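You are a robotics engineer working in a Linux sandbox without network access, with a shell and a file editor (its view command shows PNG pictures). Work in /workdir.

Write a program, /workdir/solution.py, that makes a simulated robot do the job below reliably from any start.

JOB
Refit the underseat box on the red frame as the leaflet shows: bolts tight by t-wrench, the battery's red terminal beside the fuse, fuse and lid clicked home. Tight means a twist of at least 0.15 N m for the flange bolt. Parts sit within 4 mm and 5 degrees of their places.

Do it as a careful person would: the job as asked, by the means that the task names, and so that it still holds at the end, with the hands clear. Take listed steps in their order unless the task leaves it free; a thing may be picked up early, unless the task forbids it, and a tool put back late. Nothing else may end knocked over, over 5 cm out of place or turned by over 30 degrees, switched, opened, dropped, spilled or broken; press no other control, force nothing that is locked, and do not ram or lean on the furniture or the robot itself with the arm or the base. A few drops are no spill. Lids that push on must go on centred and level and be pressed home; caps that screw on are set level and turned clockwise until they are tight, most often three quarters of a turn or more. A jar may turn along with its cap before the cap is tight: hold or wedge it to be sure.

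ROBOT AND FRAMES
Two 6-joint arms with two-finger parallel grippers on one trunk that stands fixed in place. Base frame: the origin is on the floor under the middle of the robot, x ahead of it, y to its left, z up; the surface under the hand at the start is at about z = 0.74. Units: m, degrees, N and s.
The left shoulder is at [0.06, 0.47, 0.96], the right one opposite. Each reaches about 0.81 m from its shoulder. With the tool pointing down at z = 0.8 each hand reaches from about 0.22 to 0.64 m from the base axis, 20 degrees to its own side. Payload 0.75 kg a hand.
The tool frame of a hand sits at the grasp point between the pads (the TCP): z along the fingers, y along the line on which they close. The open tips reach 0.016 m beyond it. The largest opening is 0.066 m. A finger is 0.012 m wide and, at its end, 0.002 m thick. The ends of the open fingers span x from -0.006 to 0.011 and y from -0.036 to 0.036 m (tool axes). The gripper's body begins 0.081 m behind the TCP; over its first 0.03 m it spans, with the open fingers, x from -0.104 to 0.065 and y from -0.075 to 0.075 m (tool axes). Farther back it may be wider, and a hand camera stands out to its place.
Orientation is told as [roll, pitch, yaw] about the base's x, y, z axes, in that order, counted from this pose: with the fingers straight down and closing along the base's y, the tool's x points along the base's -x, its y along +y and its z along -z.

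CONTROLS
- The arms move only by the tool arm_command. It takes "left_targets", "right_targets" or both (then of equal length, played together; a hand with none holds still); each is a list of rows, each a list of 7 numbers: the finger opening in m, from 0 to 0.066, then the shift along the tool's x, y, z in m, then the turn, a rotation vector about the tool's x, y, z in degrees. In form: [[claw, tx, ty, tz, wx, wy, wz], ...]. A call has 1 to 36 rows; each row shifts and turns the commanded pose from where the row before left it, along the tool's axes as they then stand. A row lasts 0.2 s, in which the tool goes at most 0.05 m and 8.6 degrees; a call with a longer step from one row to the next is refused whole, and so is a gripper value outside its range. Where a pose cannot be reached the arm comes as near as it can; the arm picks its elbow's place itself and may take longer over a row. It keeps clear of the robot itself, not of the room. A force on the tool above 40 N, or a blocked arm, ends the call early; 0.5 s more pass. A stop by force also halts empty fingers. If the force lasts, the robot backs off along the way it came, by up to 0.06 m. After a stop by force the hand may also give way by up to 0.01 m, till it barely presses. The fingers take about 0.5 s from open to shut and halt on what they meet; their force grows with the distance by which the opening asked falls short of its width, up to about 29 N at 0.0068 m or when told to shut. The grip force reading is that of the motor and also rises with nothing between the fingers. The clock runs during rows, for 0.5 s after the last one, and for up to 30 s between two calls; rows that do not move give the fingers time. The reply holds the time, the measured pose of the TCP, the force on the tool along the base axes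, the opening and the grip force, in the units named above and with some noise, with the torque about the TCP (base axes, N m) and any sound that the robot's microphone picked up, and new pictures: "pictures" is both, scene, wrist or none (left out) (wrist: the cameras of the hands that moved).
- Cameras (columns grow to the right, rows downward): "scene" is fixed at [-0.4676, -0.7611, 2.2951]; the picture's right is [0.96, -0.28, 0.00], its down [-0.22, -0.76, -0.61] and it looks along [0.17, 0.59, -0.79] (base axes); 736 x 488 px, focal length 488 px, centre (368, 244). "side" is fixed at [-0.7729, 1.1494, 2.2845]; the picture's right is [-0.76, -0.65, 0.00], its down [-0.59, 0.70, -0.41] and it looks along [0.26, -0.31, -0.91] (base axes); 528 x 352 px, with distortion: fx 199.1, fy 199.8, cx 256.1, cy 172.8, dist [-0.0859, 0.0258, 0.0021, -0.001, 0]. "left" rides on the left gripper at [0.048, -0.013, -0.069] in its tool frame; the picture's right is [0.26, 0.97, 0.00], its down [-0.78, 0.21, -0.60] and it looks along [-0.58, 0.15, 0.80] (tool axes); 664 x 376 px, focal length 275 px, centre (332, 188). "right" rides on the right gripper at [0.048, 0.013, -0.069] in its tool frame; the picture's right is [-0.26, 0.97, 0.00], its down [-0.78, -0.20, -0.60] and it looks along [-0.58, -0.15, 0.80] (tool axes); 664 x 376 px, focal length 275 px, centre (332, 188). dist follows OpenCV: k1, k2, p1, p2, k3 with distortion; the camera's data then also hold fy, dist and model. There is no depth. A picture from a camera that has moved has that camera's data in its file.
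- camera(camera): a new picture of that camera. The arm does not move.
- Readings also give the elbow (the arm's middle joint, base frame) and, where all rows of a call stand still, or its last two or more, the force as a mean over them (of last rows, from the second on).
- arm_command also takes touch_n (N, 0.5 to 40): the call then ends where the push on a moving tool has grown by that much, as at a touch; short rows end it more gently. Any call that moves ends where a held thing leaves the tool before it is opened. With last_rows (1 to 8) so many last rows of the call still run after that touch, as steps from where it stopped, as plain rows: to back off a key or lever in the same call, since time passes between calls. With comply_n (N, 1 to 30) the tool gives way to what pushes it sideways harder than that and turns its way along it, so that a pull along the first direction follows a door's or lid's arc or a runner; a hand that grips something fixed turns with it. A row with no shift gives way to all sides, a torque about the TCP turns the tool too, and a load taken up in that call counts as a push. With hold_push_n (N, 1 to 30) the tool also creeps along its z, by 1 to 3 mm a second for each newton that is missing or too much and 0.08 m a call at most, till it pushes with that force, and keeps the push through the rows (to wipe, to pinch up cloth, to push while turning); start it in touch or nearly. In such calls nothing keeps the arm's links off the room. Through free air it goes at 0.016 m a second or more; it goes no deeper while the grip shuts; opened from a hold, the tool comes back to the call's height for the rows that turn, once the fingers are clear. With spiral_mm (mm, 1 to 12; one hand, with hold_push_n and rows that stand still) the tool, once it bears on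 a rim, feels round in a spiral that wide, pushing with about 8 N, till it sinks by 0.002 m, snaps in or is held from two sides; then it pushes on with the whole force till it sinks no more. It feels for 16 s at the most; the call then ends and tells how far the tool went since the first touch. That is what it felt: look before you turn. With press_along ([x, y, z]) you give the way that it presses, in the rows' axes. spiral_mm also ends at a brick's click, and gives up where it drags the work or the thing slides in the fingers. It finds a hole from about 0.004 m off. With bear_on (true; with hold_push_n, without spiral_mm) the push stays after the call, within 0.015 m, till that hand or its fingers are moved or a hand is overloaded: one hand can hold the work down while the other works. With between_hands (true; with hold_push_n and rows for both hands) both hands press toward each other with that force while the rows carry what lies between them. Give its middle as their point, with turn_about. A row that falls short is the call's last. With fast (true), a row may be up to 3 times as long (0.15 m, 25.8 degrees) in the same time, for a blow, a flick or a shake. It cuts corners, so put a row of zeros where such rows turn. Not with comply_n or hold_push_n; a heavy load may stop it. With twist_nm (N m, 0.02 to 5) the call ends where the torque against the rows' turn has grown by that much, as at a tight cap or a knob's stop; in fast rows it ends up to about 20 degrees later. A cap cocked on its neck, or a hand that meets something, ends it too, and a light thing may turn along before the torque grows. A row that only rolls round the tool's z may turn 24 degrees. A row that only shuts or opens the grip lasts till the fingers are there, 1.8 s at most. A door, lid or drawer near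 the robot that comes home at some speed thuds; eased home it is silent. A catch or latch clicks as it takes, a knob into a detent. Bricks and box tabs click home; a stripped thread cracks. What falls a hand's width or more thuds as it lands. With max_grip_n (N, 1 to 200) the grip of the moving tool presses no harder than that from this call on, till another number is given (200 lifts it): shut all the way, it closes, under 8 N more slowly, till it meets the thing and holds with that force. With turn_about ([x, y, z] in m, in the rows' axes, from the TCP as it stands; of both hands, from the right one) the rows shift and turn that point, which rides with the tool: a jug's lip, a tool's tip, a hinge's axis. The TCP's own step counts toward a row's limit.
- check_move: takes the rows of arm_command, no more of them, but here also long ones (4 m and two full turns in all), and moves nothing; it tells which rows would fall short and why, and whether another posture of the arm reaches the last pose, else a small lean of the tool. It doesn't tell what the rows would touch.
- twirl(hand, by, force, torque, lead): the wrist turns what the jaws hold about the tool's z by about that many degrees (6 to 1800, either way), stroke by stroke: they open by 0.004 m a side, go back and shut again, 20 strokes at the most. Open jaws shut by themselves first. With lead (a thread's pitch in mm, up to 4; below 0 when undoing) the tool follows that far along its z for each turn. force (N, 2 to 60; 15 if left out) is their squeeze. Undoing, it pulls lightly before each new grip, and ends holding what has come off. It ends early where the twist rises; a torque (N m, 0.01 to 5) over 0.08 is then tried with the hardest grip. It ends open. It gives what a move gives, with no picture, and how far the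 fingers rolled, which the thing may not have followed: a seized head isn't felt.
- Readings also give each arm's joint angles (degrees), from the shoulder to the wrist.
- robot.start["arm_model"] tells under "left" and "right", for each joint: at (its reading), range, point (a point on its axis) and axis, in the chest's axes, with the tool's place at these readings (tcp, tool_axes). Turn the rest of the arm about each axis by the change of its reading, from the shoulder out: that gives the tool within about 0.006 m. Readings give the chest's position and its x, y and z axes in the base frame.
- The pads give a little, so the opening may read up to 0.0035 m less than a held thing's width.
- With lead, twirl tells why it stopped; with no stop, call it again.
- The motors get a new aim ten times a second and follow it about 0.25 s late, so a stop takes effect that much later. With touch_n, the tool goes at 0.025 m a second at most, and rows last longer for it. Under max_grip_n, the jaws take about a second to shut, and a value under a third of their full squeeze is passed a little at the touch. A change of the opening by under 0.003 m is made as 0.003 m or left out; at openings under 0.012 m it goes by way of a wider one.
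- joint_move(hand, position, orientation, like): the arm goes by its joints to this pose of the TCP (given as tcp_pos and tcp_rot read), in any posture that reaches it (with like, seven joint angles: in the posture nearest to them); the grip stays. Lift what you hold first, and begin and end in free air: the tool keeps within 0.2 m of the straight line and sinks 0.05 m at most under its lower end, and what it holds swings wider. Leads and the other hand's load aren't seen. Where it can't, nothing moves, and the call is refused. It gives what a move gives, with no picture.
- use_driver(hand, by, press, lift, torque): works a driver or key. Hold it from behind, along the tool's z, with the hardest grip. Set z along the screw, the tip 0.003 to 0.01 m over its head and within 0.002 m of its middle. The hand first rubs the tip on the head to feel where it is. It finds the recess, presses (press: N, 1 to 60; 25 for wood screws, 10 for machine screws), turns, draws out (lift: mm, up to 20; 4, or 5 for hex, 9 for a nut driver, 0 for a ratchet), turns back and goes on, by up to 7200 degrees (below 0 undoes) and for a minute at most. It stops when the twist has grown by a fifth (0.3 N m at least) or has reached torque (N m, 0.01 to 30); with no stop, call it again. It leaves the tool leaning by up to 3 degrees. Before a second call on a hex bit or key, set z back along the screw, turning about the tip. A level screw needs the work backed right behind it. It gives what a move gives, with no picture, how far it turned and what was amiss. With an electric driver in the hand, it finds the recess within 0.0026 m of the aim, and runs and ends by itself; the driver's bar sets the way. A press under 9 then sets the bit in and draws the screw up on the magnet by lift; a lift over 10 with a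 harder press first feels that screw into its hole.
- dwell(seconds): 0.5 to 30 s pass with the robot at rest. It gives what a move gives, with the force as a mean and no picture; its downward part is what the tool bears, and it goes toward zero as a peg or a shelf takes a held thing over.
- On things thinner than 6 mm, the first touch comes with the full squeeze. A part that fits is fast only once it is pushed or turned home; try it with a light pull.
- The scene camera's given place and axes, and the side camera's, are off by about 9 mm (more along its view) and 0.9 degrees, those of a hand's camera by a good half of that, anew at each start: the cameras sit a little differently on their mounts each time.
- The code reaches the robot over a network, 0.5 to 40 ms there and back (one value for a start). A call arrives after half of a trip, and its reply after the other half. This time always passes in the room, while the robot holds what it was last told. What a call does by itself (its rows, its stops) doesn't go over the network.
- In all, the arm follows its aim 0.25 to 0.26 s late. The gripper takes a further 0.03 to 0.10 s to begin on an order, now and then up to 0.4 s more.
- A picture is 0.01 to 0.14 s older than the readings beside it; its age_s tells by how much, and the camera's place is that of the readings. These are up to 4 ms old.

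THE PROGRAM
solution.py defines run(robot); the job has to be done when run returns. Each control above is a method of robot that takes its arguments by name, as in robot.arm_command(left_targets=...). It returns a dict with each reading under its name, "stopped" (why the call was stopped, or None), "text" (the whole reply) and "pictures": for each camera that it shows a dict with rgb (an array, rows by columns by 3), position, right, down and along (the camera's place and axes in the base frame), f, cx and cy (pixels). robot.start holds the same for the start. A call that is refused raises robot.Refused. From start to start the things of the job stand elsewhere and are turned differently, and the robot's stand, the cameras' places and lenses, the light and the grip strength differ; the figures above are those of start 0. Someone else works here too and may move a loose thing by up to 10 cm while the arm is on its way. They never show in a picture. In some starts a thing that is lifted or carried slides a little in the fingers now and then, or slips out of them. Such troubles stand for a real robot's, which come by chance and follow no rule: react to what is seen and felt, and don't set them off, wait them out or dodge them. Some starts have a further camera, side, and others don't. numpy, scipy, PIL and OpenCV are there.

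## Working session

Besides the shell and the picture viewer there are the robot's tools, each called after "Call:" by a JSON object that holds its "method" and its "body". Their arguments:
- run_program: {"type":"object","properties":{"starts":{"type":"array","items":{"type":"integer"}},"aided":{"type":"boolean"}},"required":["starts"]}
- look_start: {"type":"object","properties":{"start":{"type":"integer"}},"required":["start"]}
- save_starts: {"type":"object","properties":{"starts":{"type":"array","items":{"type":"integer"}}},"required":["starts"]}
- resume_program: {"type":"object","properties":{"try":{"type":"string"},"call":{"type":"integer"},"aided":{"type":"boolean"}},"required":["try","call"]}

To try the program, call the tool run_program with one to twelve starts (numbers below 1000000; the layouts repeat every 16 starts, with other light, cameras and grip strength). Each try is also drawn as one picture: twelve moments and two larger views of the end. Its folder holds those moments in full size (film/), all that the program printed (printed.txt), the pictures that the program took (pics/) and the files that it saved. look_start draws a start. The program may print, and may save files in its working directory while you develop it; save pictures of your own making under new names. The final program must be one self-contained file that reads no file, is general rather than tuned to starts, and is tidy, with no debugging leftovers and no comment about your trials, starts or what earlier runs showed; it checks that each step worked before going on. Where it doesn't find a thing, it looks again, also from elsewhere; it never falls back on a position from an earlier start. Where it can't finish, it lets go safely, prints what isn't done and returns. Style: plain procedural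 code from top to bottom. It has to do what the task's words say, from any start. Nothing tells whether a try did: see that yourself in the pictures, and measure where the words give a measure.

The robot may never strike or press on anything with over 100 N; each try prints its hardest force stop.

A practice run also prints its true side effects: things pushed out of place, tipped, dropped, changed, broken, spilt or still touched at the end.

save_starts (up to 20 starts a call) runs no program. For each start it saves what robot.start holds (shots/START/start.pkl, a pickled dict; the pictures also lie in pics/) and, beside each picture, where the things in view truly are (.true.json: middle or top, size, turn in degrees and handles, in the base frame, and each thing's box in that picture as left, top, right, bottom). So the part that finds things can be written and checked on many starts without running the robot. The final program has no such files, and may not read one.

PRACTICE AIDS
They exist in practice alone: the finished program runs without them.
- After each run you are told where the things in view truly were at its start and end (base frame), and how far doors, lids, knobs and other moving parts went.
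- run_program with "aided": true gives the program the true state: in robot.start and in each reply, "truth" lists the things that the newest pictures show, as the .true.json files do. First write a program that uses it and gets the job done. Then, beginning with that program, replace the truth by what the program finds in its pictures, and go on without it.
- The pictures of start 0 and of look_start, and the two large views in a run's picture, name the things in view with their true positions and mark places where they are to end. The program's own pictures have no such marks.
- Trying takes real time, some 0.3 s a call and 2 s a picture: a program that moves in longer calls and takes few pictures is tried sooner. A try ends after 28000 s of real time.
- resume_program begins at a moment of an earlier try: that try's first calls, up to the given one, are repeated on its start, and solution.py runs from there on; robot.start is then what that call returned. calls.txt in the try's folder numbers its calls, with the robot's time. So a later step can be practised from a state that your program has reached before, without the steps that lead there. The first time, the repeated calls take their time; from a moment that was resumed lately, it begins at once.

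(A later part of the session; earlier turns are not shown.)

```bash
cd /workdir; cat src/p5.py src/p6.py src/p9b.py
```

```text
# -------------------------------------------------- the things, in millimetres

def mirrored(half):
    """The outline of a thing whose half at positive y is given from its low x to its high x."""
    return np.array([(x, -y) for x, y in half] + list(half)[::-1], float)


def both(part):
    return [part(1), part(-1)]


HOLES = np.array([(-181.7, -50), (-181.7, 50), (181.7, -85), (181.7, 85)])
PLATES = ((-199, -165), (-79, 79)), ((165, 199), (-114, 114))
PLATE_TOP, BOX_RISE, COLLAR_TOP = 118.8, 14, 110
FRAME = shape(8, *[prism(rectangle(*plate), 112, PLATE_TOP) for plate in PLATES],
              *both(lambda s: rod((-175, 78 * s, 100), (-10, 110 * s, 100), 9)),
              *both(lambda s: rod((-10, 110 * s, 100), (128, 123 * s, 100), 9)),
              *both(lambda s: rod((186, 119 * s, 10), (186, 119 * s, 100), 9)),
              *both(lambda s: rod((-188, 78 * s, 10), (-188, 78 * s, 100), 9)),
              *[marking(ring(3, 12, *hole), PLATE_TOP) for hole in HOLES])

RIM = mirrored([(-163.5, 52), (-159.4, 69.5), (-136, 78.4), (0.6, 101.6), (143, 115.6), (158, 109), (164.5, 93)])
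SOCKET = np.array([-70.8, -51.9, 73.6])
BOX = shape(5, marking(RIM, 109.4), marking(rectangle((-58, -53.5), (-86, 86)), 99.5),
            marking(rectangle((-161.5, -152.6), (-45, 45)), 99.5), marking(rectangle((19.5, 85), (-8.4, 9.2)), 4.4),
            marking([(-166, 65), (-196.5, 65), (-196.5, -65), (-166, -65)], 109.4, False),
            marking([(166, 100), (196.5, 100), (196.5, -100), (166, -100)], 109.4, False),
            marking(rectangle((-11.2, 11.2), (-14.3, 14.3)) + SOCKET[:2], SOCKET[2]),
            marking(rectangle((-8.6, 8.6), (-11.6, 11.6)) + SOCKET[:2], SOCKET[2]),
            *[marking(ring(r, 16, *hole), COLLAR_TOP) for hole in HOLES for r in (3.7, 8.9)])
THREAD = shape(1, marking(ring(2.9, 16), 0))
COLLAR = shape(1.5, marking(ring(3.7, 16), 0), marking(ring(8.9, 24), 0))
BOX_HULL = shape(20, *[marking(RIM * (1 - (109.4 - z) * np.array([4, 7]) / 1e4), z) for z in (0, 20, 42, 64, 86, 109.4)],
                 marking(rectangle((-196.5, -166), (-65, 65)), 104), marking(rectangle((166, 196.5), (-100, 100)), 104))
BATTERY = shape(4, prism(rectangle((-19, 19), (-56, 56)), 0, 85),
                marking(rectangle((-17, 7), (-55, -32.5)), 86.7), marking(rectangle((-17, 7), (32.5, 55)), 86.7))
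LID_EDGE = mirrored([(-53.2, 52), (-48.5, 65), (-33.3, 71.8), (53, 86.2)])
LID = shape(4, marking(LID_EDGE, 3), marking(rectangle((-42.7, 4), (-35.5, 35.5)), 3.3),
            marking([(-30.5, -35.5), (-30.5, 35.5)], 3.3, False), prism(rectangle((16, 26), (-25.5, 25.5)), 3, 15))
FUSE = shape(1.5, prism(rectangle((-7, 7), (-10, 10)), 0, 22), prism(rectangle((-7.8, 7.8), (-10.6, 10.6)), 22, 34))
BOLT = shape(1.5, prism(ring(5.77, 6), 1.3, 9), prism(ring(7, 24), 0, 1.3, True), prism(ring(2.5, 16), -10, 0, True))
BOLT_CLOSE = shape(1, prism(ring(5.7, 6), 1.3, 8.4), marking(ring(5, 6), 9), prism(ring(6.9, 24), 0, 1.3, True),
                   prism(ring(2.5, 16), -10, 0, True))
WRENCH_PARTS = (prism(ring(8.2, 24), 0, 29, True), prism(ring(4.5, 24), 29, 155, True),
                rod((-90, 0, 159.5), (90, 0, 159.5), 4.5))
WRENCH, STEM, HANDLE = shape(4, *WRENCH_PARTS), shape(4, *WRENCH_PARTS[:2]), shape(4, WRENCH_PARTS[2])
WRENCH_HULL = shape(10, marking(ring(8.2, 8), -45), prism(ring(7, 4), -45, 155), WRENCH_PARTS[2])    # with room to slide
RACK = shape(4, prism(rectangle((-30, 30), (-105, 105)), 0, 7.7), prism(rectangle((-13, 13), (-88.5, 50.5)), 7.7, 21.5),
             *[marking(ring(2.4, 8, 0, y), 21.5) for y in (-73, -37, -1, 35)])
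STAND_FLOOR, STAND_TOP, LEAFLET_SLOPE = 8, 57, 54
STAND = shape(3, prism(rectangle((-18, 18), (-18, 18)), 8, STAND_TOP), marking(ring(9.8, 24), STAND_TOP))
TRUNK = block(np.eye(4), (-250, 187), (-650, 650), (0, 855))
UNSEEN = [TRUNK, block(np.eye(4), (150, 900), (-900, 900), (0, 935)), block(np.eye(4), (720, 900), (-900, 900), (0, 1100)),
          block(np.eye(4), (-600, 600), (-1200, -620), (0, 2000))]    # where the hands stay out until they have looked


def frame_blocks(T):
    tubes = [block(T @ pose(rz(turn * s), [0, 0.111 * s, 0]), xs, (-10, 10), (90, 110))
             for s in (1, -1) for turn, xs in ((11, (-200, 0)), (4.5, (0, 195)))]
    legs = [block(T @ shift(np.array([x, y * s, 0]) * MM), (-9, 9), (-9, 9), (0, 110))
            for s in (1, -1) for x, y in ((186, 119), (-188, 78))]
    plates = [block(T, *plate, (90, PLATE_TOP)) for plate in PLATES]
    return tubes + legs + plates + [block(T, (-205, 205), (-135, 135), (0, 10))]


def box_blocks(T):
    walls = []
    for a, b in zip(RIM, np.roll(RIM, -1, 0)):
        wall = T @ pose(rz(bearing(b - a)) @ rot(X, 4.5), np.r_[a, 109.4] * MM)
        walls.append(block(wall, (0, np.linalg.norm(b - a)), (0, 4), (-109.7, 0)))
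    return walls + [block(T, (-197, -163), (-65, 65), (104, 110)), block(T, (164, 197), (-100, 100), (104, 110)),
                    block(T, (-58, -53.5), (-88, 88), (0, 99.5)), block(T, (-162, -152.6), (-45, 45), (90, 99.5)),
                    block(T, (-82, -58), (-66.2, -37.6), (0, SOCKET[2])), block(T, (-155, -30), (-72, 72), (0, 4.4)),
                    block(T, (-30, 155), (-92, 92), (0, 4.4))] + both(
        lambda s: block(T @ shift(np.array([22.3 * s - 111.9, 0, 0]) * MM), (-1.3, 1.3), (-60, 60), (0, 34)))


def battery_blocks(T):
    return [block(T, (-19.5, 19.5), (-56.5, 56.5), (0, 85))] + both(
        lambda s: block(T @ shift(Y * 0.044 * s), (-11, 1), (-6, 6), (0, 94)))


def lid_blocks(T):
    return [block(T, (-53, 53), (-86, 86), (0, 3)), block(T, (16, 26), (-26, 26), (0, 19))]


def fuse_blocks(T):
    return [block(T, (-7.8, 7.8), (-10.6, 10.6), (0, 34))]


def bolt_blocks(T):
    return [block(T, (-7, 7), (-7, 7), (0, 9)), block(T, (-2.5, 2.5), (-2.5, 2.5), (-10, 0))]


def wrench_blocks(T):
    """Thicker than the wrench, which could else pass between the points that stand for a hand."""
    return [block(T, (-9, 9), (-9, 9), (0, 164)), block(T, (-93, 93), (-9, 9), (150.5, 168.5))]


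def stand_blocks(T):
    return [block(T, (-28, 28), (-32, 32), (0, 8)), block(T, (-18, 18), (-18, 18), (0, STAND_TOP))]


def rack_blocks(T):
    screws = [block(T @ shift(np.array([x, y, 0]) * MM), (-3, 3), (-3, 3), (0, 10.7))
              for x, y in product((-22.5, 22.5), (-96, 96))]
    return screws + [block(T, (-30, 30), (-105, 105), (0, 7.7)), block(T, (-13, 13), (-88.5, 50.5), (0, 21.5))]


# ------------------------------------------------ ways to hold and to move them

def tool_on(R, point, pad=PAD):
    """The pose of a tool that is turned by R and has its pads at a point."""
    return pose(R, point - R @ pad)


def facing(direction, closing):
    """The turn of a tool that points along a direction and closes along another."""
    z = unit(direction)
    y = unit(closing - z * (z @ closing))
    return np.c_[np.cross(y, z), y, z]


def grips(point, closing, leans, width, gap, dislike=0.0, direction=-Z, seats=True):
    """Grips on a point of a thing (mm), leaning about the line on which the fingers close. The fingers
    read `width` on it and open by `gap` to take it; `seats` tells if it can be fitted in such a grip."""
    return [dict(tool=tool_on(facing(rot(closing, -lean) @ direction, s * closing), np.array(point) * MM),
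                 width=width * MM, gap=gap * MM, dislike=dislike + 0.4 * (min(abs(lean), 60) / 45) ** 2, seats=seats)
            for lean in leans for s in (1, -1)]


def wall_grips(xs, depth):
    """Grips on the long walls of the box, `depth` under their rim."""
    found = []
    for x, side in product(xs, (1, -1)):
        y, beyond = np.interp([x, x + 1], *RIM[:len(RIM) // 2].T) * -1
        R = rz(bearing([1, beyond - y]) * side) @ rot(X, -4.5 * side)
        point = np.array([x, side * (y - 2), 109.4]) - depth * R[:, 2]
        found += grips(point, R[:, 1] * side, range(-30, 31, 10), 4.5, 30, abs(x - np.mean(xs)) / 40, -R[:, 2])
    return found


LEANS = list(product([0], (0, -8, 8, -15, 15)))
SKEWS = list(product((0, -15, 15, -30, 30), (0, -12, 12)))
KIND = dict(
    frame=dict(model=FRAME, blocks=frame_blocks, centre=(0, 0, 110)),
    rack=dict(model=RACK, blocks=rack_blocks, centre=(0, 0, 10)),
    stand=dict(model=STAND, blocks=stand_blocks, centre=(0, 0, STAND_TOP)),
    wrench=dict(model=WRENCH, hull=WRENCH_HULL, body=WRENCH['points'], blocks=wrench_blocks, mass=0.19,
                centre=(0, 0, 120), rests=[rot(X, 91.4)], rise=0.05, doubt=[1, 1, 1, 1, 1, 1], skews=LEANS,
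                grips=grips((0, 0, 118), X, (-30, -15, 0, 15, 30), 7.5, 26, 0, -Y, False)[::2]),
    box=dict(model=BOX, hull=BOX_HULL, blocks=box_blocks, mass=0.5, centre=(0, 0, 50), rests=[np.eye(3)], rise=0.04,
             doubt=[1, 1, 1, 4, 1, 1], skews=[(0, 0)], grips=wall_grips((-12, 14, 40), 24)),
    battery=dict(model=BATTERY, blocks=battery_blocks, mass=0.45, centre=(0, 0, 42), rests=[np.eye(3)], rise=0.04,
                 doubt=[2, 1, 2, 2, 3, 2], skews=LEANS,
                 grips=grips((0, 0, 70), X, (-42, -35, -25, -12, 0, 12, 25, 35, 42), 38.5, 60)),
    lid=dict(model=LID, blocks=lid_blocks, mass=0.05, centre=(5, 0, 3), rests=[np.eye(3)], rise=0.04,
             doubt=[2, 1, 2, 2, 3, 2], skews=LEANS,
             grips=grips((21, 0, 11), X, (-42, -35, -25, -12, 0, 12, 25, 35, 42), 10.5, 26)),
    fuse=dict(model=FUSE, blocks=fuse_blocks, mass=0.01, centre=(0, 0, 17), rests=[ry(87), np.eye(3)], rise=0.035,
              lies=[ry(87), ry(101), ry(73), ry(93) @ rz(18), ry(93) @ rz(-18), ry(88) @ rz(90), ry(0), ry(180)],
              scores=(0.5, 0.6), doubt=[1, 0.5, 1, 1, 4, 3], skews=SKEWS,
              grips=[dict(how, dislike=how['dislike'] + 4 * max(0, how['tool'][2, 0]))    # a low camera sees its foot
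                     for how in grips((0, 0, 28), Y, (-30, -25, -20, -10, 0, 10, 20, 25, 30), 20.5, 34)]
              + grips((0, 0, 27), Y, (-43, 43), 20.5, 34, seats=False)
              + grips((0, 0, 24), Y, (-115, -90, -65, 65, 90, 115), 20.5, 34, seats=False)
              + grips((0, 0, 24), X, (-115, -90, -65, -43, 43, 65, 90, 115), 15, 28, 0.3, seats=False)
              + grips((0, 0, 17), Z, (-25, 0, 25), 33.5, 48, 1.5, X, False)
              + grips((0, 0, 17), Z, (-25, 0, 25), 33.5, 48, 1.5, -X, False)),
    bolt=dict(model=BOLT, blocks=bolt_blocks, mass=0.01, centre=(0, 0, 3), rests=[ry(106)], rise=0.035,
              lies=[ry(106) @ rz(30), ry(100), ry(65) @ rz(15), ry(52), ry(180)],
              scores=(0.36, 0.45), doubt=[0.8, 0.5, 0.8, 2, 4, 3], skews=SKEWS,
              grips=grips((0, 0, 3.5), Y, (22, 35, 48, 55, 60, 63), 12.6, 24)[1::2]
              + grips((0, 0, 3.5), Y, (35, 50, 63, 80, 93, 106, 120, 137, 150), 12.6, 24, seats=False)
              + grips((0, 0, 3.5), Y, (65, 80, 93, 106, 120, 137, 150), 12.6, 19, 1, seats=False)
              + grips((0, 0, -7), Y, (80, 106, 128, 148), 4.3, 12, 1.5, seats=False)
              + grips((0, 0, -0.5), Z, (-20, 0, 20), 18.5, 28, 2, X, False)))


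def kind(name):
    return KIND[name.split()[0]]


def outline(name):
    points = kind(name).get('hull', kind(name)['model'])['points']
    return points[::len(points) // (500 if name == 'box' else 150) + 1]


def resting(model, R, place):
    """The pose of a shape that is turned by R and lies on the surface at `place`."""
    points = model['points'] @ R.T
    return pose(R, place - [*(points[:, :2].min(0) + points[:, :2].max(0)) / 2, min(points[:, 2].min(), 0)])


def load_of(name, tool):
    """The mass of a thing, and its centre in the frame of a tool that has this pose on it."""
    return kind(name)['mass'], at(inv(tool), np.array(kind(name)['centre']) * MM)


def effort(h, name, poses, grip, gap):
    """How awkward it is to lead a thing through some poses in a grip; infinite where it can't be done."""
    tools = [P @ grip['tool'] for P in poses]
    q = posture(h, tools[0]) if abs(tools[0][2, 1]) < 0.3 and tools[0][2, 2] < -0.4 else None
    rest = None if q is None else trace(h, q, tools[1:], 50)
    if rest is None:
        return np.inf
    qs, skip = np.array([q] + rest), (name, 'other arm', 'load')
    room = least_room(h, qs, gap, skip, 0.002)
    if room < 0.0005:
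        return np.inf
    around = least_room(h, qs, gap, skip + ('table',), 0.012)
    elbow = min(min(q[2], actual(h, q)[2]) for q in qs)
    wants = ((40 - elbow) / 15, (25 - np.abs(qs[:, 4]).min()) / 8, (0.006 - room) / 0.002,
             (0.014 - around) / 0.007, (strain(h, q, load_of(name, grip['tool'])) - STALL + 0.7) / 0.8)
    return grip['dislike'] + np.sum(np.maximum(wants, 0) ** 2)


def slide(h, name, P, T):
    """The shifts over the table, one after the other, that bring a thing at P with the tool on it at T to
    where it can be lifted, or None. Small things are pushed aside only if need be."""
    load, points = load_of(name, inv(P) @ T), at(P, outline(name))
    if load[0] < HEAVY:
        return []
    for spare, small in ((0.8, []), (0.45, []), (0.6, BOLTS + ['fuse']), (0.2, [])):
        skip, seen = (name, 'table', 'other arm', 'load', *small), {(0, 0)}
        ways = [(strain(h, posture(h, T, 1.5), load), distances(points, skip).min(), [(0, 0)])]
        while ways and len(seen) < 250:
            torque, room, way = heappop(ways)
            if torque < STALL - spare:
                return [np.r_[cell, 0] * 0.01 for cell in way[1:]]
            for cell in set(product(*[(c - 1, c, c + 1) for c in way[-1]])) - seen:
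                seen.add(cell)
                by = np.r_[cell, 0] * 0.01
                q, left = posture(h, shift(by) @ T), distances(points + by, skip).min()
                if q is not None and left > min(0.004, room + 0.001) and clearance(h, q, 0.04, skip) > 0.003:
                    heappush(ways, (strain(h, q, load), left, way + [cell]))
    return None


def lifts(P, height):
    return [up(z) @ P for z in np.linspace(0.003, height, int(height / 0.04) + 2)]


def rest_places(name, near):
    """Poses in which a thing can be put down on the way: on the table and clear of the rest. A bolt can also
    stand on its head on a flange of the fitted box, for where the hands share no other place."""
    spots = NOW['spots'][distances(NOW['spots'], (name, 'table')) > 0.025]
    reach = np.array([np.linalg.norm(spots - SHOULDER[h], axis=1) for h in HANDS])
    room = np.minimum(distances(spots + 0.05 * Z, (name, 'table')), 0.09)
    wishes = [reach.max(0), np.linalg.norm(spots - near, axis=1), *np.abs(reach - 0.55), *np.abs(reach - 0.42)]
    wishes += [np.abs(reach.min(0) - 0.45) + RANDOM.uniform(0, 1, len(spots)) for _ in range(NOW['chance'])]
    places = []
    for R, yaw in product(kind(name)['rests'], range(0, 360, 20)):
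        P = resting(kind(name)['model'], rz(yaw) @ R, np.zeros(3))
        points = at(P, outline(name))
        chosen = []
        for wish in wishes:
            order = np.argsort(wish - 3 * room + 0.2 * wishes[0])[:150]
            spot = next((s for s in spots[order] if distances(points + s, (name, 'table')).min() > 0.008), None)
            if spot is not None and all(np.linalg.norm(spot - other) > 0.05 for other in chosen):
                chosen.append(spot)
        places += [shift(spot) @ P for spot in chosen]
        if name in BOLTS and 'box' in FITTED:
            places += [pose(rz(yaw) @ ry(180), at(PLACE['box'], np.array([x, y, COLLAR_TOP + 9]) * MM))
                       for x, y in ((-181, 0), (181, -25))]
    return places


def efforts(h, name, grip, endings, places):
    """The effort of fitting a thing by each of the endings in a grip, and of having it at each place."""
    return np.array([effort(h, name, way, grip, grip['width'] + 0.005) if grip['seats'] else np.inf for way in endings]
                    + [effort(h, name, lifts(P, kind(name)['rise']), grip, grip['gap']) for P in places])


def hazard(name, T, gap):
    """The risk in taking a thing with the tool at T: that the fingers land on something beside it if they are
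    a little off, or that it goes wrong as it did before."""
    points = at(up(0.003) @ T, hand_points(gap))
    room = min(distances(points + [*offset, 0], (name, 'table')).min() for offset in ring(3, 8) * MM)
    return (min(room, 0) / 0.0007) ** 2 + 5 * sum(apart(T, U) < 0.005 and angle(T, U) < 10 for U in NOW['tried'])


def plan(name, P, endings, used=()):
    """How to take a thing at P so that it gets to its place with the least effort, directly or by way of
    places where it is taken anew, if possible not those `used` before. Gives the hand, the grip, the tool's
    pose, those places and what is left to do from each. With no endings the thing only has to be put aside."""
    keys = [(h, grip) for h in HANDS for grip in kind(name)['grips']]
    places, n = rest_places(name, P[:3, 3]), len(endings)
    table = np.array([efforts(h, name, grip, endings, places) for h, grip in keys])
    detour = [3 + 4 * (place[2, 3] > NOW['table'] + 0.05)
              + sum(1 + 6 * (apart(place, U) < 0.01 and angle(place, U) < 10) for U in used) for place in places]
    left = np.r_[np.zeros(n), np.full(len(places), np.inf if n else 0)]
    for _ in range(3 if n else 0):
        left[n:] = (table[:, n:] + (table + left).min(1, keepdims=True)).min(0) + detour
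    if name.startswith('bolt'):
        P = pose(rz(bearing(P[:3, 2])) @ ry(slant(P[:3, 2])), P[:3, 3])
    spins = range(0, 360, 20) if name.startswith('bolt') and P[2, 2] < -0.9 else [0]
    options = []
    for (k, (h, grip)), spin, (yaw, lean) in product(enumerate(keys), spins, kind(name)['skews']):
        skew = abs(yaw) / 8 + abs(lean) / 5
        bound = (table[k] + left)[n if skew else 0:].min(initial=np.inf) + skew + RANDOM.uniform(0, NOW['chance'])
        S = P @ pose(rz(spin))
        T = S @ grip['tool']
        S = about(at(T, PAD), rz(yaw) @ rot(np.cross(Z, T[:3, 1]), lean)) @ S
        options.append((bound, h, dict(grip, seats=grip['seats'] and not skew), S))
    best = (np.inf,)
    for bound, h, grip, S in sorted(options, key=lambda option: option[0]):
        if bound + grip['dislike'] < best[0]:
            T, total = S @ grip['tool'], bound + effort(h, name, lifts(S, kind(name)['rise']), grip, grip['gap'])
            total += total < best[0] and hazard(name, T, grip['gap'])
            if total < best[0] and slide(h, name, P, T) is not None:
                best = total, h, grip, T
    if np.isinf(best[0]):
        raise Failed('no hand can bring the %s to its place' % name)
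    return (*best[1:], places, left)


# ------------------------------------------------------------------ the job

def set_down(h):
    """Lower the held thing straight down onto whatever is under it, and let go."""
    name = ARM[h]['thing']
    points = np.r_[at(held(h), kind(name).get('body', outline(name))), at(here(h), hand_points(opening(h)))]
    drop = next(z for z in np.arange(0, 1, 0.002) if distances(points - z * Z).min() < 0.001)
    line(h, up(-drop) @ here(h), step=0.005)
    put(name, held(h))
    let_go(h, min(opening(h) + 0.012, 0.066), 0.03)


def recover():
    """After a mishap: put down what is held, or note where it was lost, and get the hands clear."""
    for name in ('unseen', 'astray', *[ARM[h]['thing'] for h in HANDS]):
        WORLD.pop(name, None)
    for h in HANDS:
        name = ARM[h]['thing']
        if name and opening(h) < 0.0015:
            PLACE[name] = held(h)
            hold(h)
        elif name and name != 'wrench':
            try:
                places = rest_places(name, held(h)[:3, 3])
                put_down(h, (places + [where_taken(h)])[ways_on(h, [], places, 0).argmin()])
            except Failed:
                if ARM[h]['thing']:
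                    set_down(h)
        if not ARM[h]['thing']:
            grip(h, min(opening(h) + 0.012, 0.066))
            park(h)


STEPS = [('finding the things', explore, ()), ('the box on the frame', fit_box, ()),
         ('lining up the box', line_up_box, ()),
         *[('starting %s' % name, start_bolt, (n,)) for n, name in enumerate(BOLTS)],
         *[('tightening %s' % name, tighten, (n,)) for n, name in enumerate(BOLTS)],
         ('the wrench back in its stand', return_wrench, ()),
         ('the battery', fit_battery, ()), ('the fuse', fit_fuse, ()), ('the lid', fit_lid, ())]


def do(step, arguments):
    """Do a step, trying again after a mishap; tells if it got done."""
    for attempt in range(8):
        NOW['chance'] = min(attempt, 4)
        try:
            if attempt:
                recover()
            step(*arguments)
            return True
        except (Failed, NOW['robot'].Refused) as trouble:
            print('Trouble:', trouble)
    return False


def run(robot):
    begin(robot)
    left = list(STEPS)
    while left and do(*left[0][1:]):
        left.pop(0)
    if holder('wrench') and not do(return_wrench, ()) and holder('wrench'):
        do(set_down, (holder('wrench'),))
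    do(recover, ())
    print('Not done: ' + ', '.join(what for what, _, _ in left) if left else 'Done.')
```

```bash
cd /workdir; cat src/p3.py src/p4.py
```

```text
# ------------------------------------------------------------ keeping clear

def block(T, xs, ys, zs):
    """The six faces of a block that spans these ranges (mm) in the frame T."""
    normals = np.r_[T[:3, :3].T, -T[:3, :3].T]
    reach = np.array([xs[1], ys[1], zs[1], -xs[0], -ys[0], -zs[0]]) * MM
    return np.c_[normals, reach + normals @ T[:3, 3]]


def lattice(xs, ys, zs, spacing=20):
    """Points that fill a block with these ranges (mm)."""
    rows = [np.linspace(a, b, int(np.ceil((b - a) / spacing)) + 1) for a, b in (xs, ys, zs)]
    return np.array(list(product(*rows))) * MM


def finger_outline(depths):
    """Points round one finger at these depths behind its tip (mm); y counts from its pad."""
    points = []
    for d in depths:
        back = np.interp(d, [0, 16, 66, 76, 97], [-2, -7, -29, -29, -22])
        front = np.interp(d, [0, 16, 46, 64, 97], [7.5, 11, 18, 28, 22])
        thick = np.interp(d, [0, 16, 56, 97], [2, 8.5, 25, 26])
        points += product((back, (back + front) / 2, front), (0, thick), [16 - d])
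    return np.array(points) * MM


FINGER = finger_outline([0, 4, 8, 13, 19, 26, 35, 45, 56, 66, 80, 95])
GRIPPER = np.r_[lattice((-32, 25), (-75, 75), (-100, -81)), lattice((-104, -80), (-25, 25), (-130, -98)),
                lattice((-70, -50), (-25, 25), (-135, -108)), lattice((43, 65), (-25, 25), (-88, -68))]


def links(h, q):
    """Balls that cover the arm from the shoulder to the back of the gripper."""
    _, points, T = chain(h, actual(h, q))
    stations = points[1], points[2], points[3], at(T, -0.115 * Z)
    return at(ARM[h]['base'], np.concatenate([np.linspace(a, b, n + 1)[1:]
                                              for a, b, n in zip(stations, stations[1:], (6, 10, 3))]))


def hand_points(gap):
    finger = FINGER + Y * gap / 2
    return np.r_[finger, finger * [1, -1, 1], GRIPPER]


def distances(points, skip=()):
    """How far each point is from the nearest thing."""
    result = np.full(len(points), 1.0) if 'table' in skip else points[:, 2] - NOW['table']
    faces = [b for name, blocks in WORLD.items() if name not in skip for b in blocks]
    if faces:
        faces = np.transpose(faces, (1, 0, 2))
        heights = faces[..., :3] @ points.T - faces[..., 3:]
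        result = np.minimum(result, heights.max(0).min(0))
    return result


def clearance(h, q, gap=None, skip=(), tips=0.0):
    """The room that arm, hand and load have at q; the fingertips may come closer by `tips`."""
    T, balls = tool_at(h, q), links(h, q)
    local = np.r_[hand_points(ARM[h]['gap'] if gap is None else gap),
                  ARM[h]['held'][:0 if 'load' in skip else None]]
    points = np.r_[at(T, local), balls]
    allowance = np.r_[tips * np.clip((local[:, 2] + 0.05) / 0.04, 0, 1), np.full(len(balls), -0.037)]
    own = np.r_[points[:len(local)], balls[15:16] * [1, 1, 0]] - SHOULDER[h]
    own[:, 2] = np.maximum(own[:, 2], 0)
    berth = 0.07 if 'shoulder' in skip else 0.11
    room = min(np.min(distances(points, skip) + allowance), np.linalg.norm(own, axis=1).min() - berth)
    if 'other arm' not in skip:
        g = OTHER[h]
        others = np.r_[links(g, ARM[g]['q'])[6:], at(goal(g), np.r_[hand_points(ARM[g]['gap']), ARM[g]['held']][::5])]
        if np.linalg.norm(others - T[:3, 3], axis=1).min() < 0.4:
            gaps = np.linalg.norm(points[::3, None] - others, axis=2) + np.minimum(allowance[::3, None], 0)
            room = min(room, gaps[:, :13].min() - 0.045, gaps[:, 13:].min() - 0.02)
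    return room


def least_room(h, qs, gap=None, skip=(), tips=0.0):
    return -1 if qs is None else min(clearance(h, q, gap, skip, tips) for q in qs)


def parked(h):
    return np.array([-5 * SIDE[h], -35, 115, 0, 85, 0.0])


def posture(h, T, margin=3):
    """The usual posture for a pose of the tool, or None."""
    return solve(h, T, parked(h) * [1, 1, 1, 1, -T[2, 2], 1], margin)


def way_out(h, q, gap, margin, arriving=False):
    """Small steps, upward by preference, that lead from q to where the arm has room, or back from there.
    From inside something they only lead up or back."""
    T, best = tool_at(h, q), (clearance(h, q, gap), [q])
    ways = unit([Z, -T[:3, 2], Z - T[:3, 2] + 1e-6, *[side + rise * Z for side in (X, -X, Y, -Y) for rise in (0, 1)]])
    fringe, seen = [(0, 0, *best)], {(0, 0, 0)}
    while fringe and best[0] < margin and len(seen) < 300:
        _, _, room, qs = heappop(fringe)
        best, inside = max(best, (room, qs), key=lambda way: way[0]), room < -0.003
        for way in ways[:3 if inside else None] if room < margin and len(qs) < 12 else ():
            U = shift(0.01 * way) @ tool_at(h, qs[-1])
            cell = tuple(np.round((U - T)[:3, 3] / 0.004))
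            step = None if cell in seen else solve(h, U, qs[-1], 1)
            seen.add(cell)
            if step is not None and (not arriving or step[1] < qs[-1][1] or may_rise(h, step)):
                left = clearance(h, step, gap)
                if inside or left > min(room, 0.008) - 0.0005:
                    heappush(fringe, (0.002 * len(qs) - left - 0.3 * (U - T)[2, 3], len(seen), left, qs + [step]))
    return best[1]


def waypoints(h, q0, q1):
    """Postures by way of which the arm may get from q0 to q1, starting with these two."""
    nodes = [q0, q1, parked(h)]
    for q in (q0, q1):
        T = tool_at(h, q)
        for rise, back in product((0, 0.04, 0.1, 0.18), (0, 0.05, 0.12)):
            nodes.append(solve(h, up(rise) @ T @ up(-back), q) if rise or back else None)
        nodes += [np.r_[q[0], parked(h)[1:3], q[3:]], np.r_[q[0], parked(h)[1:5], q[5]]]
        nodes += [q + by * np.array([0, -1, bend, 0, 0.8 - bend, 0]) for by, bend in ((10, 0), (20, 0), (20, 1), (35, 1))]
        for turn, *by in RANDOM.normal((0, 0, 0, 0.12), (80, 0.07, 0.07, 0.06), (40 * (ARM[h]['mass'] > HEAVY), 4)):
            nodes.append(solve(h, shift(by) @ about(at(T, ARM[h]['centre']), rz(turn)) @ T, q))
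    nodes += list((q0 + q1) / 2 + RANDOM.normal(0, 1, (30, 6)) * [15, 15, 15, 25, 25, 25] - [0, 15, 0, 0, 0, 0])
    return np.array([q for q in nodes if q is not None and np.all((q > LOWEST) & (q < HIGHEST))])


def route(h, q1, gap=None, margin=0.015, lean=25):
    """A way for the joints to q1 that keeps clear of everything and a load about upright, or None."""
    def slope(q):
        return slant((tool_at(h, q) @ ARM[h]['inside'])[:3, 2]) if ARM[h]['mass'] > 0.1 else 0

    def room(q):
        return -1 if slope(q) > lean else clearance(h, q, gap)

    def free(qs, need):
        return all(room(b) > need and (b[1] > a[1] - 0.1 or may_rise(h, a)) for a, b in zip(qs, qs[1:]))

    def leg(a, b, need):
        qs = straight(h, a, tool_at(h, b)) if ARM[h]['mass'] > HEAVY else None
        if qs and np.abs(qs[-1] - b).max() < 1 and min(abs(q[4]) for q in qs) > 12 and free([a] + qs, need):
            return qs
        return arc(h, a, b) if free([a] + arc(h, a, b, 0.02, 7), need) else None

    gap, lean = max(ARM[h]['gap'], gap or 0), lean + max(slope(ARM[h]['q']), slope(q1))
    first, last = way_out(h, ARM[h]['q'], gap, margin), way_out(h, q1, gap, margin, True)
    nodes = waypoints(h, first[-1], last[-1])
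    cost = np.linalg.norm((nodes[:, None] - nodes) * [1, 1, 1, 0.4, 0.4, 0.2], axis=2) + 10
    rooms, legs = {}, {}
    while True:
        length, before = dijkstra(sparse.csr_matrix(cost), indices=1, return_predecessors=True)
        if np.isinf(length[0]):
            return None
        i, way = 0, first[1:]
        while i != 1:
            j = before[i]
            for k in {i, j} - set(rooms):
                rooms[k] = room(nodes[k])
            if j > 1 and rooms[j] < margin:
                cost[j], cost[:, j] = 0, 0
                break
            if (i, j) not in legs:
                legs[i, j] = leg(nodes[i], nodes[j], min(margin, rooms[i] - MM, rooms[j] - MM))
            if legs[i, j] is None:
                cost[j, i] = 0
                break
            way += legs[i, j] + [nodes[j]] * int(j != 1)
            i = j
        else:
            return way + last[::-1]


def travel(h, q, gap=None):
    if q is None:
        raise Failed('a place is out of reach of the %s arm' % h)
    heavy = ARM[h]['mass'] > HEAVY
    for margin, lean in zip((0.05, 0.035, 0.035, 0.02) if heavy else (0.015, 0.015, 0.01, 0.006), (8, 8, 15, 25)):
        way = route(h, q, gap, margin, lean if heavy else 25)
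        if way is not None and follow(h, way, gap):
            return learn(h)
    raise Failed('there is no free way for the %s arm' % h)


def park(h):
    if np.abs(ARM[h]['q'] - parked(h)).max() > 2:
        travel(h, parked(h))


# ------------------------------------------------------------------ seeing

FOCAL, WIDTH, HEIGHT = 275.4, 664, 376
LENS = np.array([[FOCAL, 0, 331.5], [0, FOCAL, 187.5], [0, 0, 1]])
WHOLE = np.pad(np.ones((HEIGHT - 6, WIDTH - 6)), 3)
TENSORS = {}    # the edge images that were last used


def project(camera, points):
    p = (np.asarray(points) - camera[:3, 3]) @ camera[:3, :3] @ LENS.T
    return p[..., :2] / np.maximum(p[..., 2:], 0.005)


def rays(camera, pixels):
    return unit(np.c_[pixels, np.ones(len(pixels))] @ np.linalg.inv(LENS).T @ camera[:3, :3].T)


def on_plane(camera, pixels, z):
    d = rays(camera, pixels)
    return camera[:3, 3] + d * ((z - camera[2, 3]) / np.minimum(d[:, 2:], -0.05))


def finger_parts(gap):
    """The fingers as four convex clouds of points."""
    return [(finger_outline(depths) + Y * gap / 2) * [1, side, 1]
            for side, depths in product((1, -1), ([0, 16, 46], [46, 56, 66, 75]))]


def free_pixels(h, gap):
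    """The part of a hand's picture that its own fingers leave free."""
    mask = np.ones((HEIGHT, WIDTH), np.uint8)
    for part in finger_parts(gap):
        grown = (part[:, None] + lattice(*[(-1.5, 1.5)] * 3)).reshape(-1, 3)
        pixels = np.clip(project(ARM[h]['mount'], grown), -3000, 3000).astype(np.int32)
        cv2.fillConvexPoly(mask, cv2.convexHull(pixels), 0)
    mask[:3] = mask[-3:] = mask[:, :3] = mask[:, -3:] = 0
    return mask


def place_view(view):
    h = view['hand']
    view['tool'] = tool_at(h, view['q'])
    view['camera'] = view['tool'] @ ARM[h]['mount']
    view['free'] = free_pixels(h, view['gap'])
    return view


def snap(h):
    picture = call('camera', camera=h)['pictures'][h]
    NOW['pictures'] += 1
    return place_view(dict(number=NOW['pictures'], hand=h, rgb=picture['rgb'], q=joints(h), gap=opening(h)))


def hidden(eye, points, solids):
    """Which points lie behind one of these convex solids."""
    result = np.zeros(len(points), bool)
    way = unit(eye - points)
    far = np.linalg.norm(eye - points, axis=1)
    for faces in solids:
        rate = way @ faces[:, :3].T
        depth = faces[:, 3] - 0.15 * MM - points @ faces[:, :3].T
        t = depth / np.where(np.abs(rate) < 1e-9, 1e-9, rate)
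        enter = np.where(rate < 0, t, 0).max(1)
        leave = np.minimum(np.where(rate >= 0, t, 9).min(1), far)
        result |= np.maximum(enter, 0) < leave
    return result


def look_pose(h, target, distance, tilt, azimuth, spin=0, row=130):
    """The tool's pose that shows a target between the open fingers, the camera leaning by `tilt`."""
    mount = ARM[h]['mount']
    sight = rays(mount, [[332 + 8 * SIDE[h], row]])[0]
    R = pointing(azimuth, tilt, spin) @ rot(unit(np.cross(sight, Z)), slant(sight))
    return pose(R, target - R @ (mount[:3, 3] + sight * distance))


def look(target, distance, count=1, skip=(), tilts=(0, 45), h=None):
    """Pictures of a place from different sides, taken by the nearer hand unless one is named."""
    if h is None:
        h = 'left' if target[1] > 0 else 'right'
        park(OTHER[h])
    solids = [b for name, blocks in WORLD.items() if name not in skip for b in blocks]
    solids.append(block(goal(OTHER[h]), (-104, 70), (-80, 80), (-300, -55)))
    options = []
    for n, (far, *how) in enumerate(RANDOM.uniform((0, tilts[0], -180, -180), (1, tilts[1], 180, 180), (3000, 4))):
        if n > 600 and len(options) > 30:
            break
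        T = look_pose(h, target, distance + (0.2 * far ** 3 if n < 1200 else 0.4 * far), *how)
        q = solve(h, T, parked(h), 8)
        if q is not None and abs(q[3]) < 110 and abs(q[4]) > 12 and abs(q[5]) < 140:
            options.append((q, at(T, ARM[h]['mount'][:3, 3]) - target))
    views = []

    def cost(option):
        q, eye = option
        alike = sum(max(0, 0.55 - np.linalg.norm(unit(eye) - unit(v['camera'][:3, 3] - target))) for v in views)
        return np.linalg.norm(eye) / distance + 4 * alike + 0.001 * np.abs(q - ARM[h]['q']).sum() + 0.003 * slant(eye)

    while len(views) < count and options:
        options.sort(key=cost)
        while options:
            q, eye = options.pop(0)
            if clearance(h, q, 0.066) > 0.015 and not hidden(target + eye, target[None], solids)[0]:
                way = route(h, q, 0.066)
                if way is not None and follow(h, way, 0.066):
                    learn(h)
                    views.append(snap(h))
                    break
    return views


def look_again(view):
    travel(view['hand'], view['q'], 0.066)
    return snap(view['hand'])


def showing(views, point, within=0.6):
    """The views that show a point from no farther than `within`, the nearest first."""
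    def distance(view):
        u, v = project(view['camera'], point)
        inside = 25 < u < WIDTH - 25 and 20 < v < HEIGHT - 20 and view['free'][int(v), int(u)]
        return np.linalg.norm(view['camera'][:3, 3] - point) if inside else np.inf
    return [view for view in sorted(views, key=distance) if distance(view) < within]


# Things are known by their edges. A shape is made of prisms and of flat markings, all in mm.

def ring(radius, corners=20, x=0, y=0):
    a = np.arange(corners) * 2 * np.pi / corners
    return np.c_[x + radius * np.cos(a), y + radius * np.sin(a)]


def rectangle(xs, ys):
    return np.array([(xs[0], ys[0]), (xs[1], ys[0]), (xs[1], ys[1]), (xs[0], ys[1])], float)


def prism(outline, z0, z1, smooth=False):
    """The edges and faces of an upright prism whose outline runs anticlockwise."""
    a = np.c_[outline, np.zeros(len(outline))]
    b = np.roll(a, -1, 0)
    normals = unit(np.cross(b - a, Z))
    edges = []
    for i, n in enumerate(normals):
        edges += [(a[i] + Z * z1, b[i] + Z * z1, n, Z, True), (a[i] + Z * z0, b[i] + Z * z0, n, -Z, True),
                  (a[i] + Z * z0, a[i] + Z * z1, n, normals[i - 1], not smooth)]
    faces = np.r_[np.c_[normals, np.sum(normals * a, 1) * MM], [[0, 0, 1, z1 * MM], [0, 0, -1, -z0 * MM]]]
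    return edges, [faces]


def rod(a, b, radius):
    """A round bar from a to b."""
    way = np.subtract(b, a)
    R = rz(bearing(way)) @ ry(slant(way))
    edges, (faces,) = prism(ring(radius, 24), 0, np.linalg.norm(way), True)
    normals = faces[:, :3] @ R.T
    return ([(R @ p + a, R @ q + a, R @ n1, R @ n2, crease) for p, q, n1, n2, crease in edges],
            [np.c_[normals, faces[:, 3] + normals @ a * MM]])


def marking(outline, z, closed=True):
    a = np.c_[outline, np.full(len(outline), z)]
    return [(p, q, Z, Z, True) for p, q in zip(a, np.roll(a, -1, 0) if closed else a[1:])], []


def shape(spacing, *parts):
    """Sample the edges of some parts about every `spacing` mm."""
    rows = []
    for a, b, n1, n2, crease in (edge for edges, _ in parts for edge in edges):
        length = np.linalg.norm(b - a)
        n = max(1, round(length / spacing))
        rows += [((a + (b - a) * (i + 0.5) / n) * MM, unit(b - a), n1, n2, crease, length / n) for i in range(n)]
    names = 'points', 'along', 'face1', 'face2', 'crease', 'length'
    return dict(zip(names, map(np.array, zip(*rows))), solids=[s for _, solids in parts for s in solids])


def log_image(view):
    return cv2.GaussianBlur(np.log(view['rgb'].astype(np.float32) + 25), (0, 0), 0.6)


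def products(image):
    """The products of an image's slopes along its columns and rows, as a mean over the colours."""
    gx, gy = (cv2.Scharr(image, -1, *order, scale=1 / 32) for order in ((1, 0), (0, 1)))
    return [cv2.transform(p, np.full((1, 3), 1 / 3)) for p in (gx * gx, gx * gy, gy * gy)]


def gradients(view, blur):
    """The structure tensor of a picture, spread over `blur` pixels."""
    key = view['number'], blur
    if key in TENSORS:
        J = TENSORS.pop(key)
    elif blur:
        J = gradients(view, 0)
        J = cv2.GaussianBlur(J * (0.05 / (np.sqrt(J[..., :1] + J[..., 2:]) + 0.02)) ** 1.5, (0, 0), blur)
    else:
        J = np.dstack(products(log_image(view)))
    TENSORS[key] = J
    if len(TENSORS) > 20:
        del TENSORS[next(iter(TENSORS))]
    return J


def seen_edges(view, model, T, solids=()):
    """The edge samples that a view shows of a shape at T: points, normals in the picture, weights."""
    camera = view['camera']
    eye = at(inv(T), camera[:3, 3])
    front1, front2 = (np.sum((eye - model['points']) * model[f], 1) > 0 for f in ('face1', 'face2'))
    k = np.flatnonzero(np.where(model['crease'], front1 | front2, front1 ^ front2))
    k = k[~hidden(eye, model['points'][k], model['solids'])]
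    points = at(T, model['points'][k])
    pixels = project(camera, points)
    along = project(camera, points + model['along'][k] @ T[:3, :3].T * 0.1 * MM) - pixels + 1e-9
    u, v = np.clip(pixels, 0, [WIDTH - 1, HEIGHT - 1]).astype(int).T
    shown = (view['free'][v, u] > 0) & ~hidden(camera[:3, 3], points, solids)
    weight = model['length'][k] * np.minimum(np.linalg.norm(along, axis=1) * 10, 2.5)
    return points[shown], unit(along[shown] @ [[0, 1], [-1, 0]]), weight[shown]


def edge_scores(views, model, T, changes, blur=0, solids=(), pivot=None):
    """How well the pictures' edges bear out a shape at T after each of some changes (mm, degrees)."""
    pivot = T[:3, 3] if pivot is None else pivot
    turns = Rotation.from_rotvec(np.radians(changes[:, 3:])).as_matrix()
    total, weights = np.zeros(len(changes)), 1e-9
    for view in views:
        points, n, weight = seen_edges(view, model, T, solids)
        if len(points):
            moved = (points - pivot) @ turns.transpose(0, 2, 1) + pivot + changes[:, None, :3] * MM
            pixels = project(view['camera'], moved).astype(np.float32)
            J = cv2.remap(gradients(view, blur), pixels, None, cv2.INTER_LINEAR)
            across = J[..., 0] * n[:, 0] ** 2 + 2 * J[..., 1] * n[:, 0] * n[:, 1] + J[..., 2] * n[:, 1] ** 2
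            a, b = (np.sqrt(np.maximum(x, 0)) for x in (across, J[..., 0] + J[..., 2] - across))
            total += (a / (a + 0.05) - b / (b + 0.05)) @ weight
            weights += weight.sum()
    return total / weights, weights


def refine(views, model, T, spread, blurs=(2, 2, 1, 1, 0, 0, 0, 0), solids=(), pull=0.002, pivot=None):
    """The pose near T that fits the pictures best, and its score; `spread` is its doubt (mm, degrees)."""
    spread = np.array(spread, float)
    root, moved = np.diag(spread), np.zeros(6)
    for blur in blurs:
        changes = RANDOM.normal(0, 1, (300, 6)) @ root
        changes[0] = 0
        scores = edge_scores(views, model, T, changes, blur, solids, pivot)[0]
        scores -= pull * np.sum(((moved + changes) / np.maximum(spread, 1e-9)) ** 2, 1)
        best = changes[np.argsort(-scores)[:20]]
        step = best[:10].mean(0)
        moved += step
        T = shift(step[:3] * MM) @ about(T[:3, 3] if pivot is None else pivot, rot(step[3:], 1)) @ T
        root = np.linalg.qr(np.r_[(best - step) / np.sqrt(14), 0.3 * root], mode='r')
    return T, edge_scores(views, model, T, np.zeros((1, 6)), 0, solids)[0][0]
```

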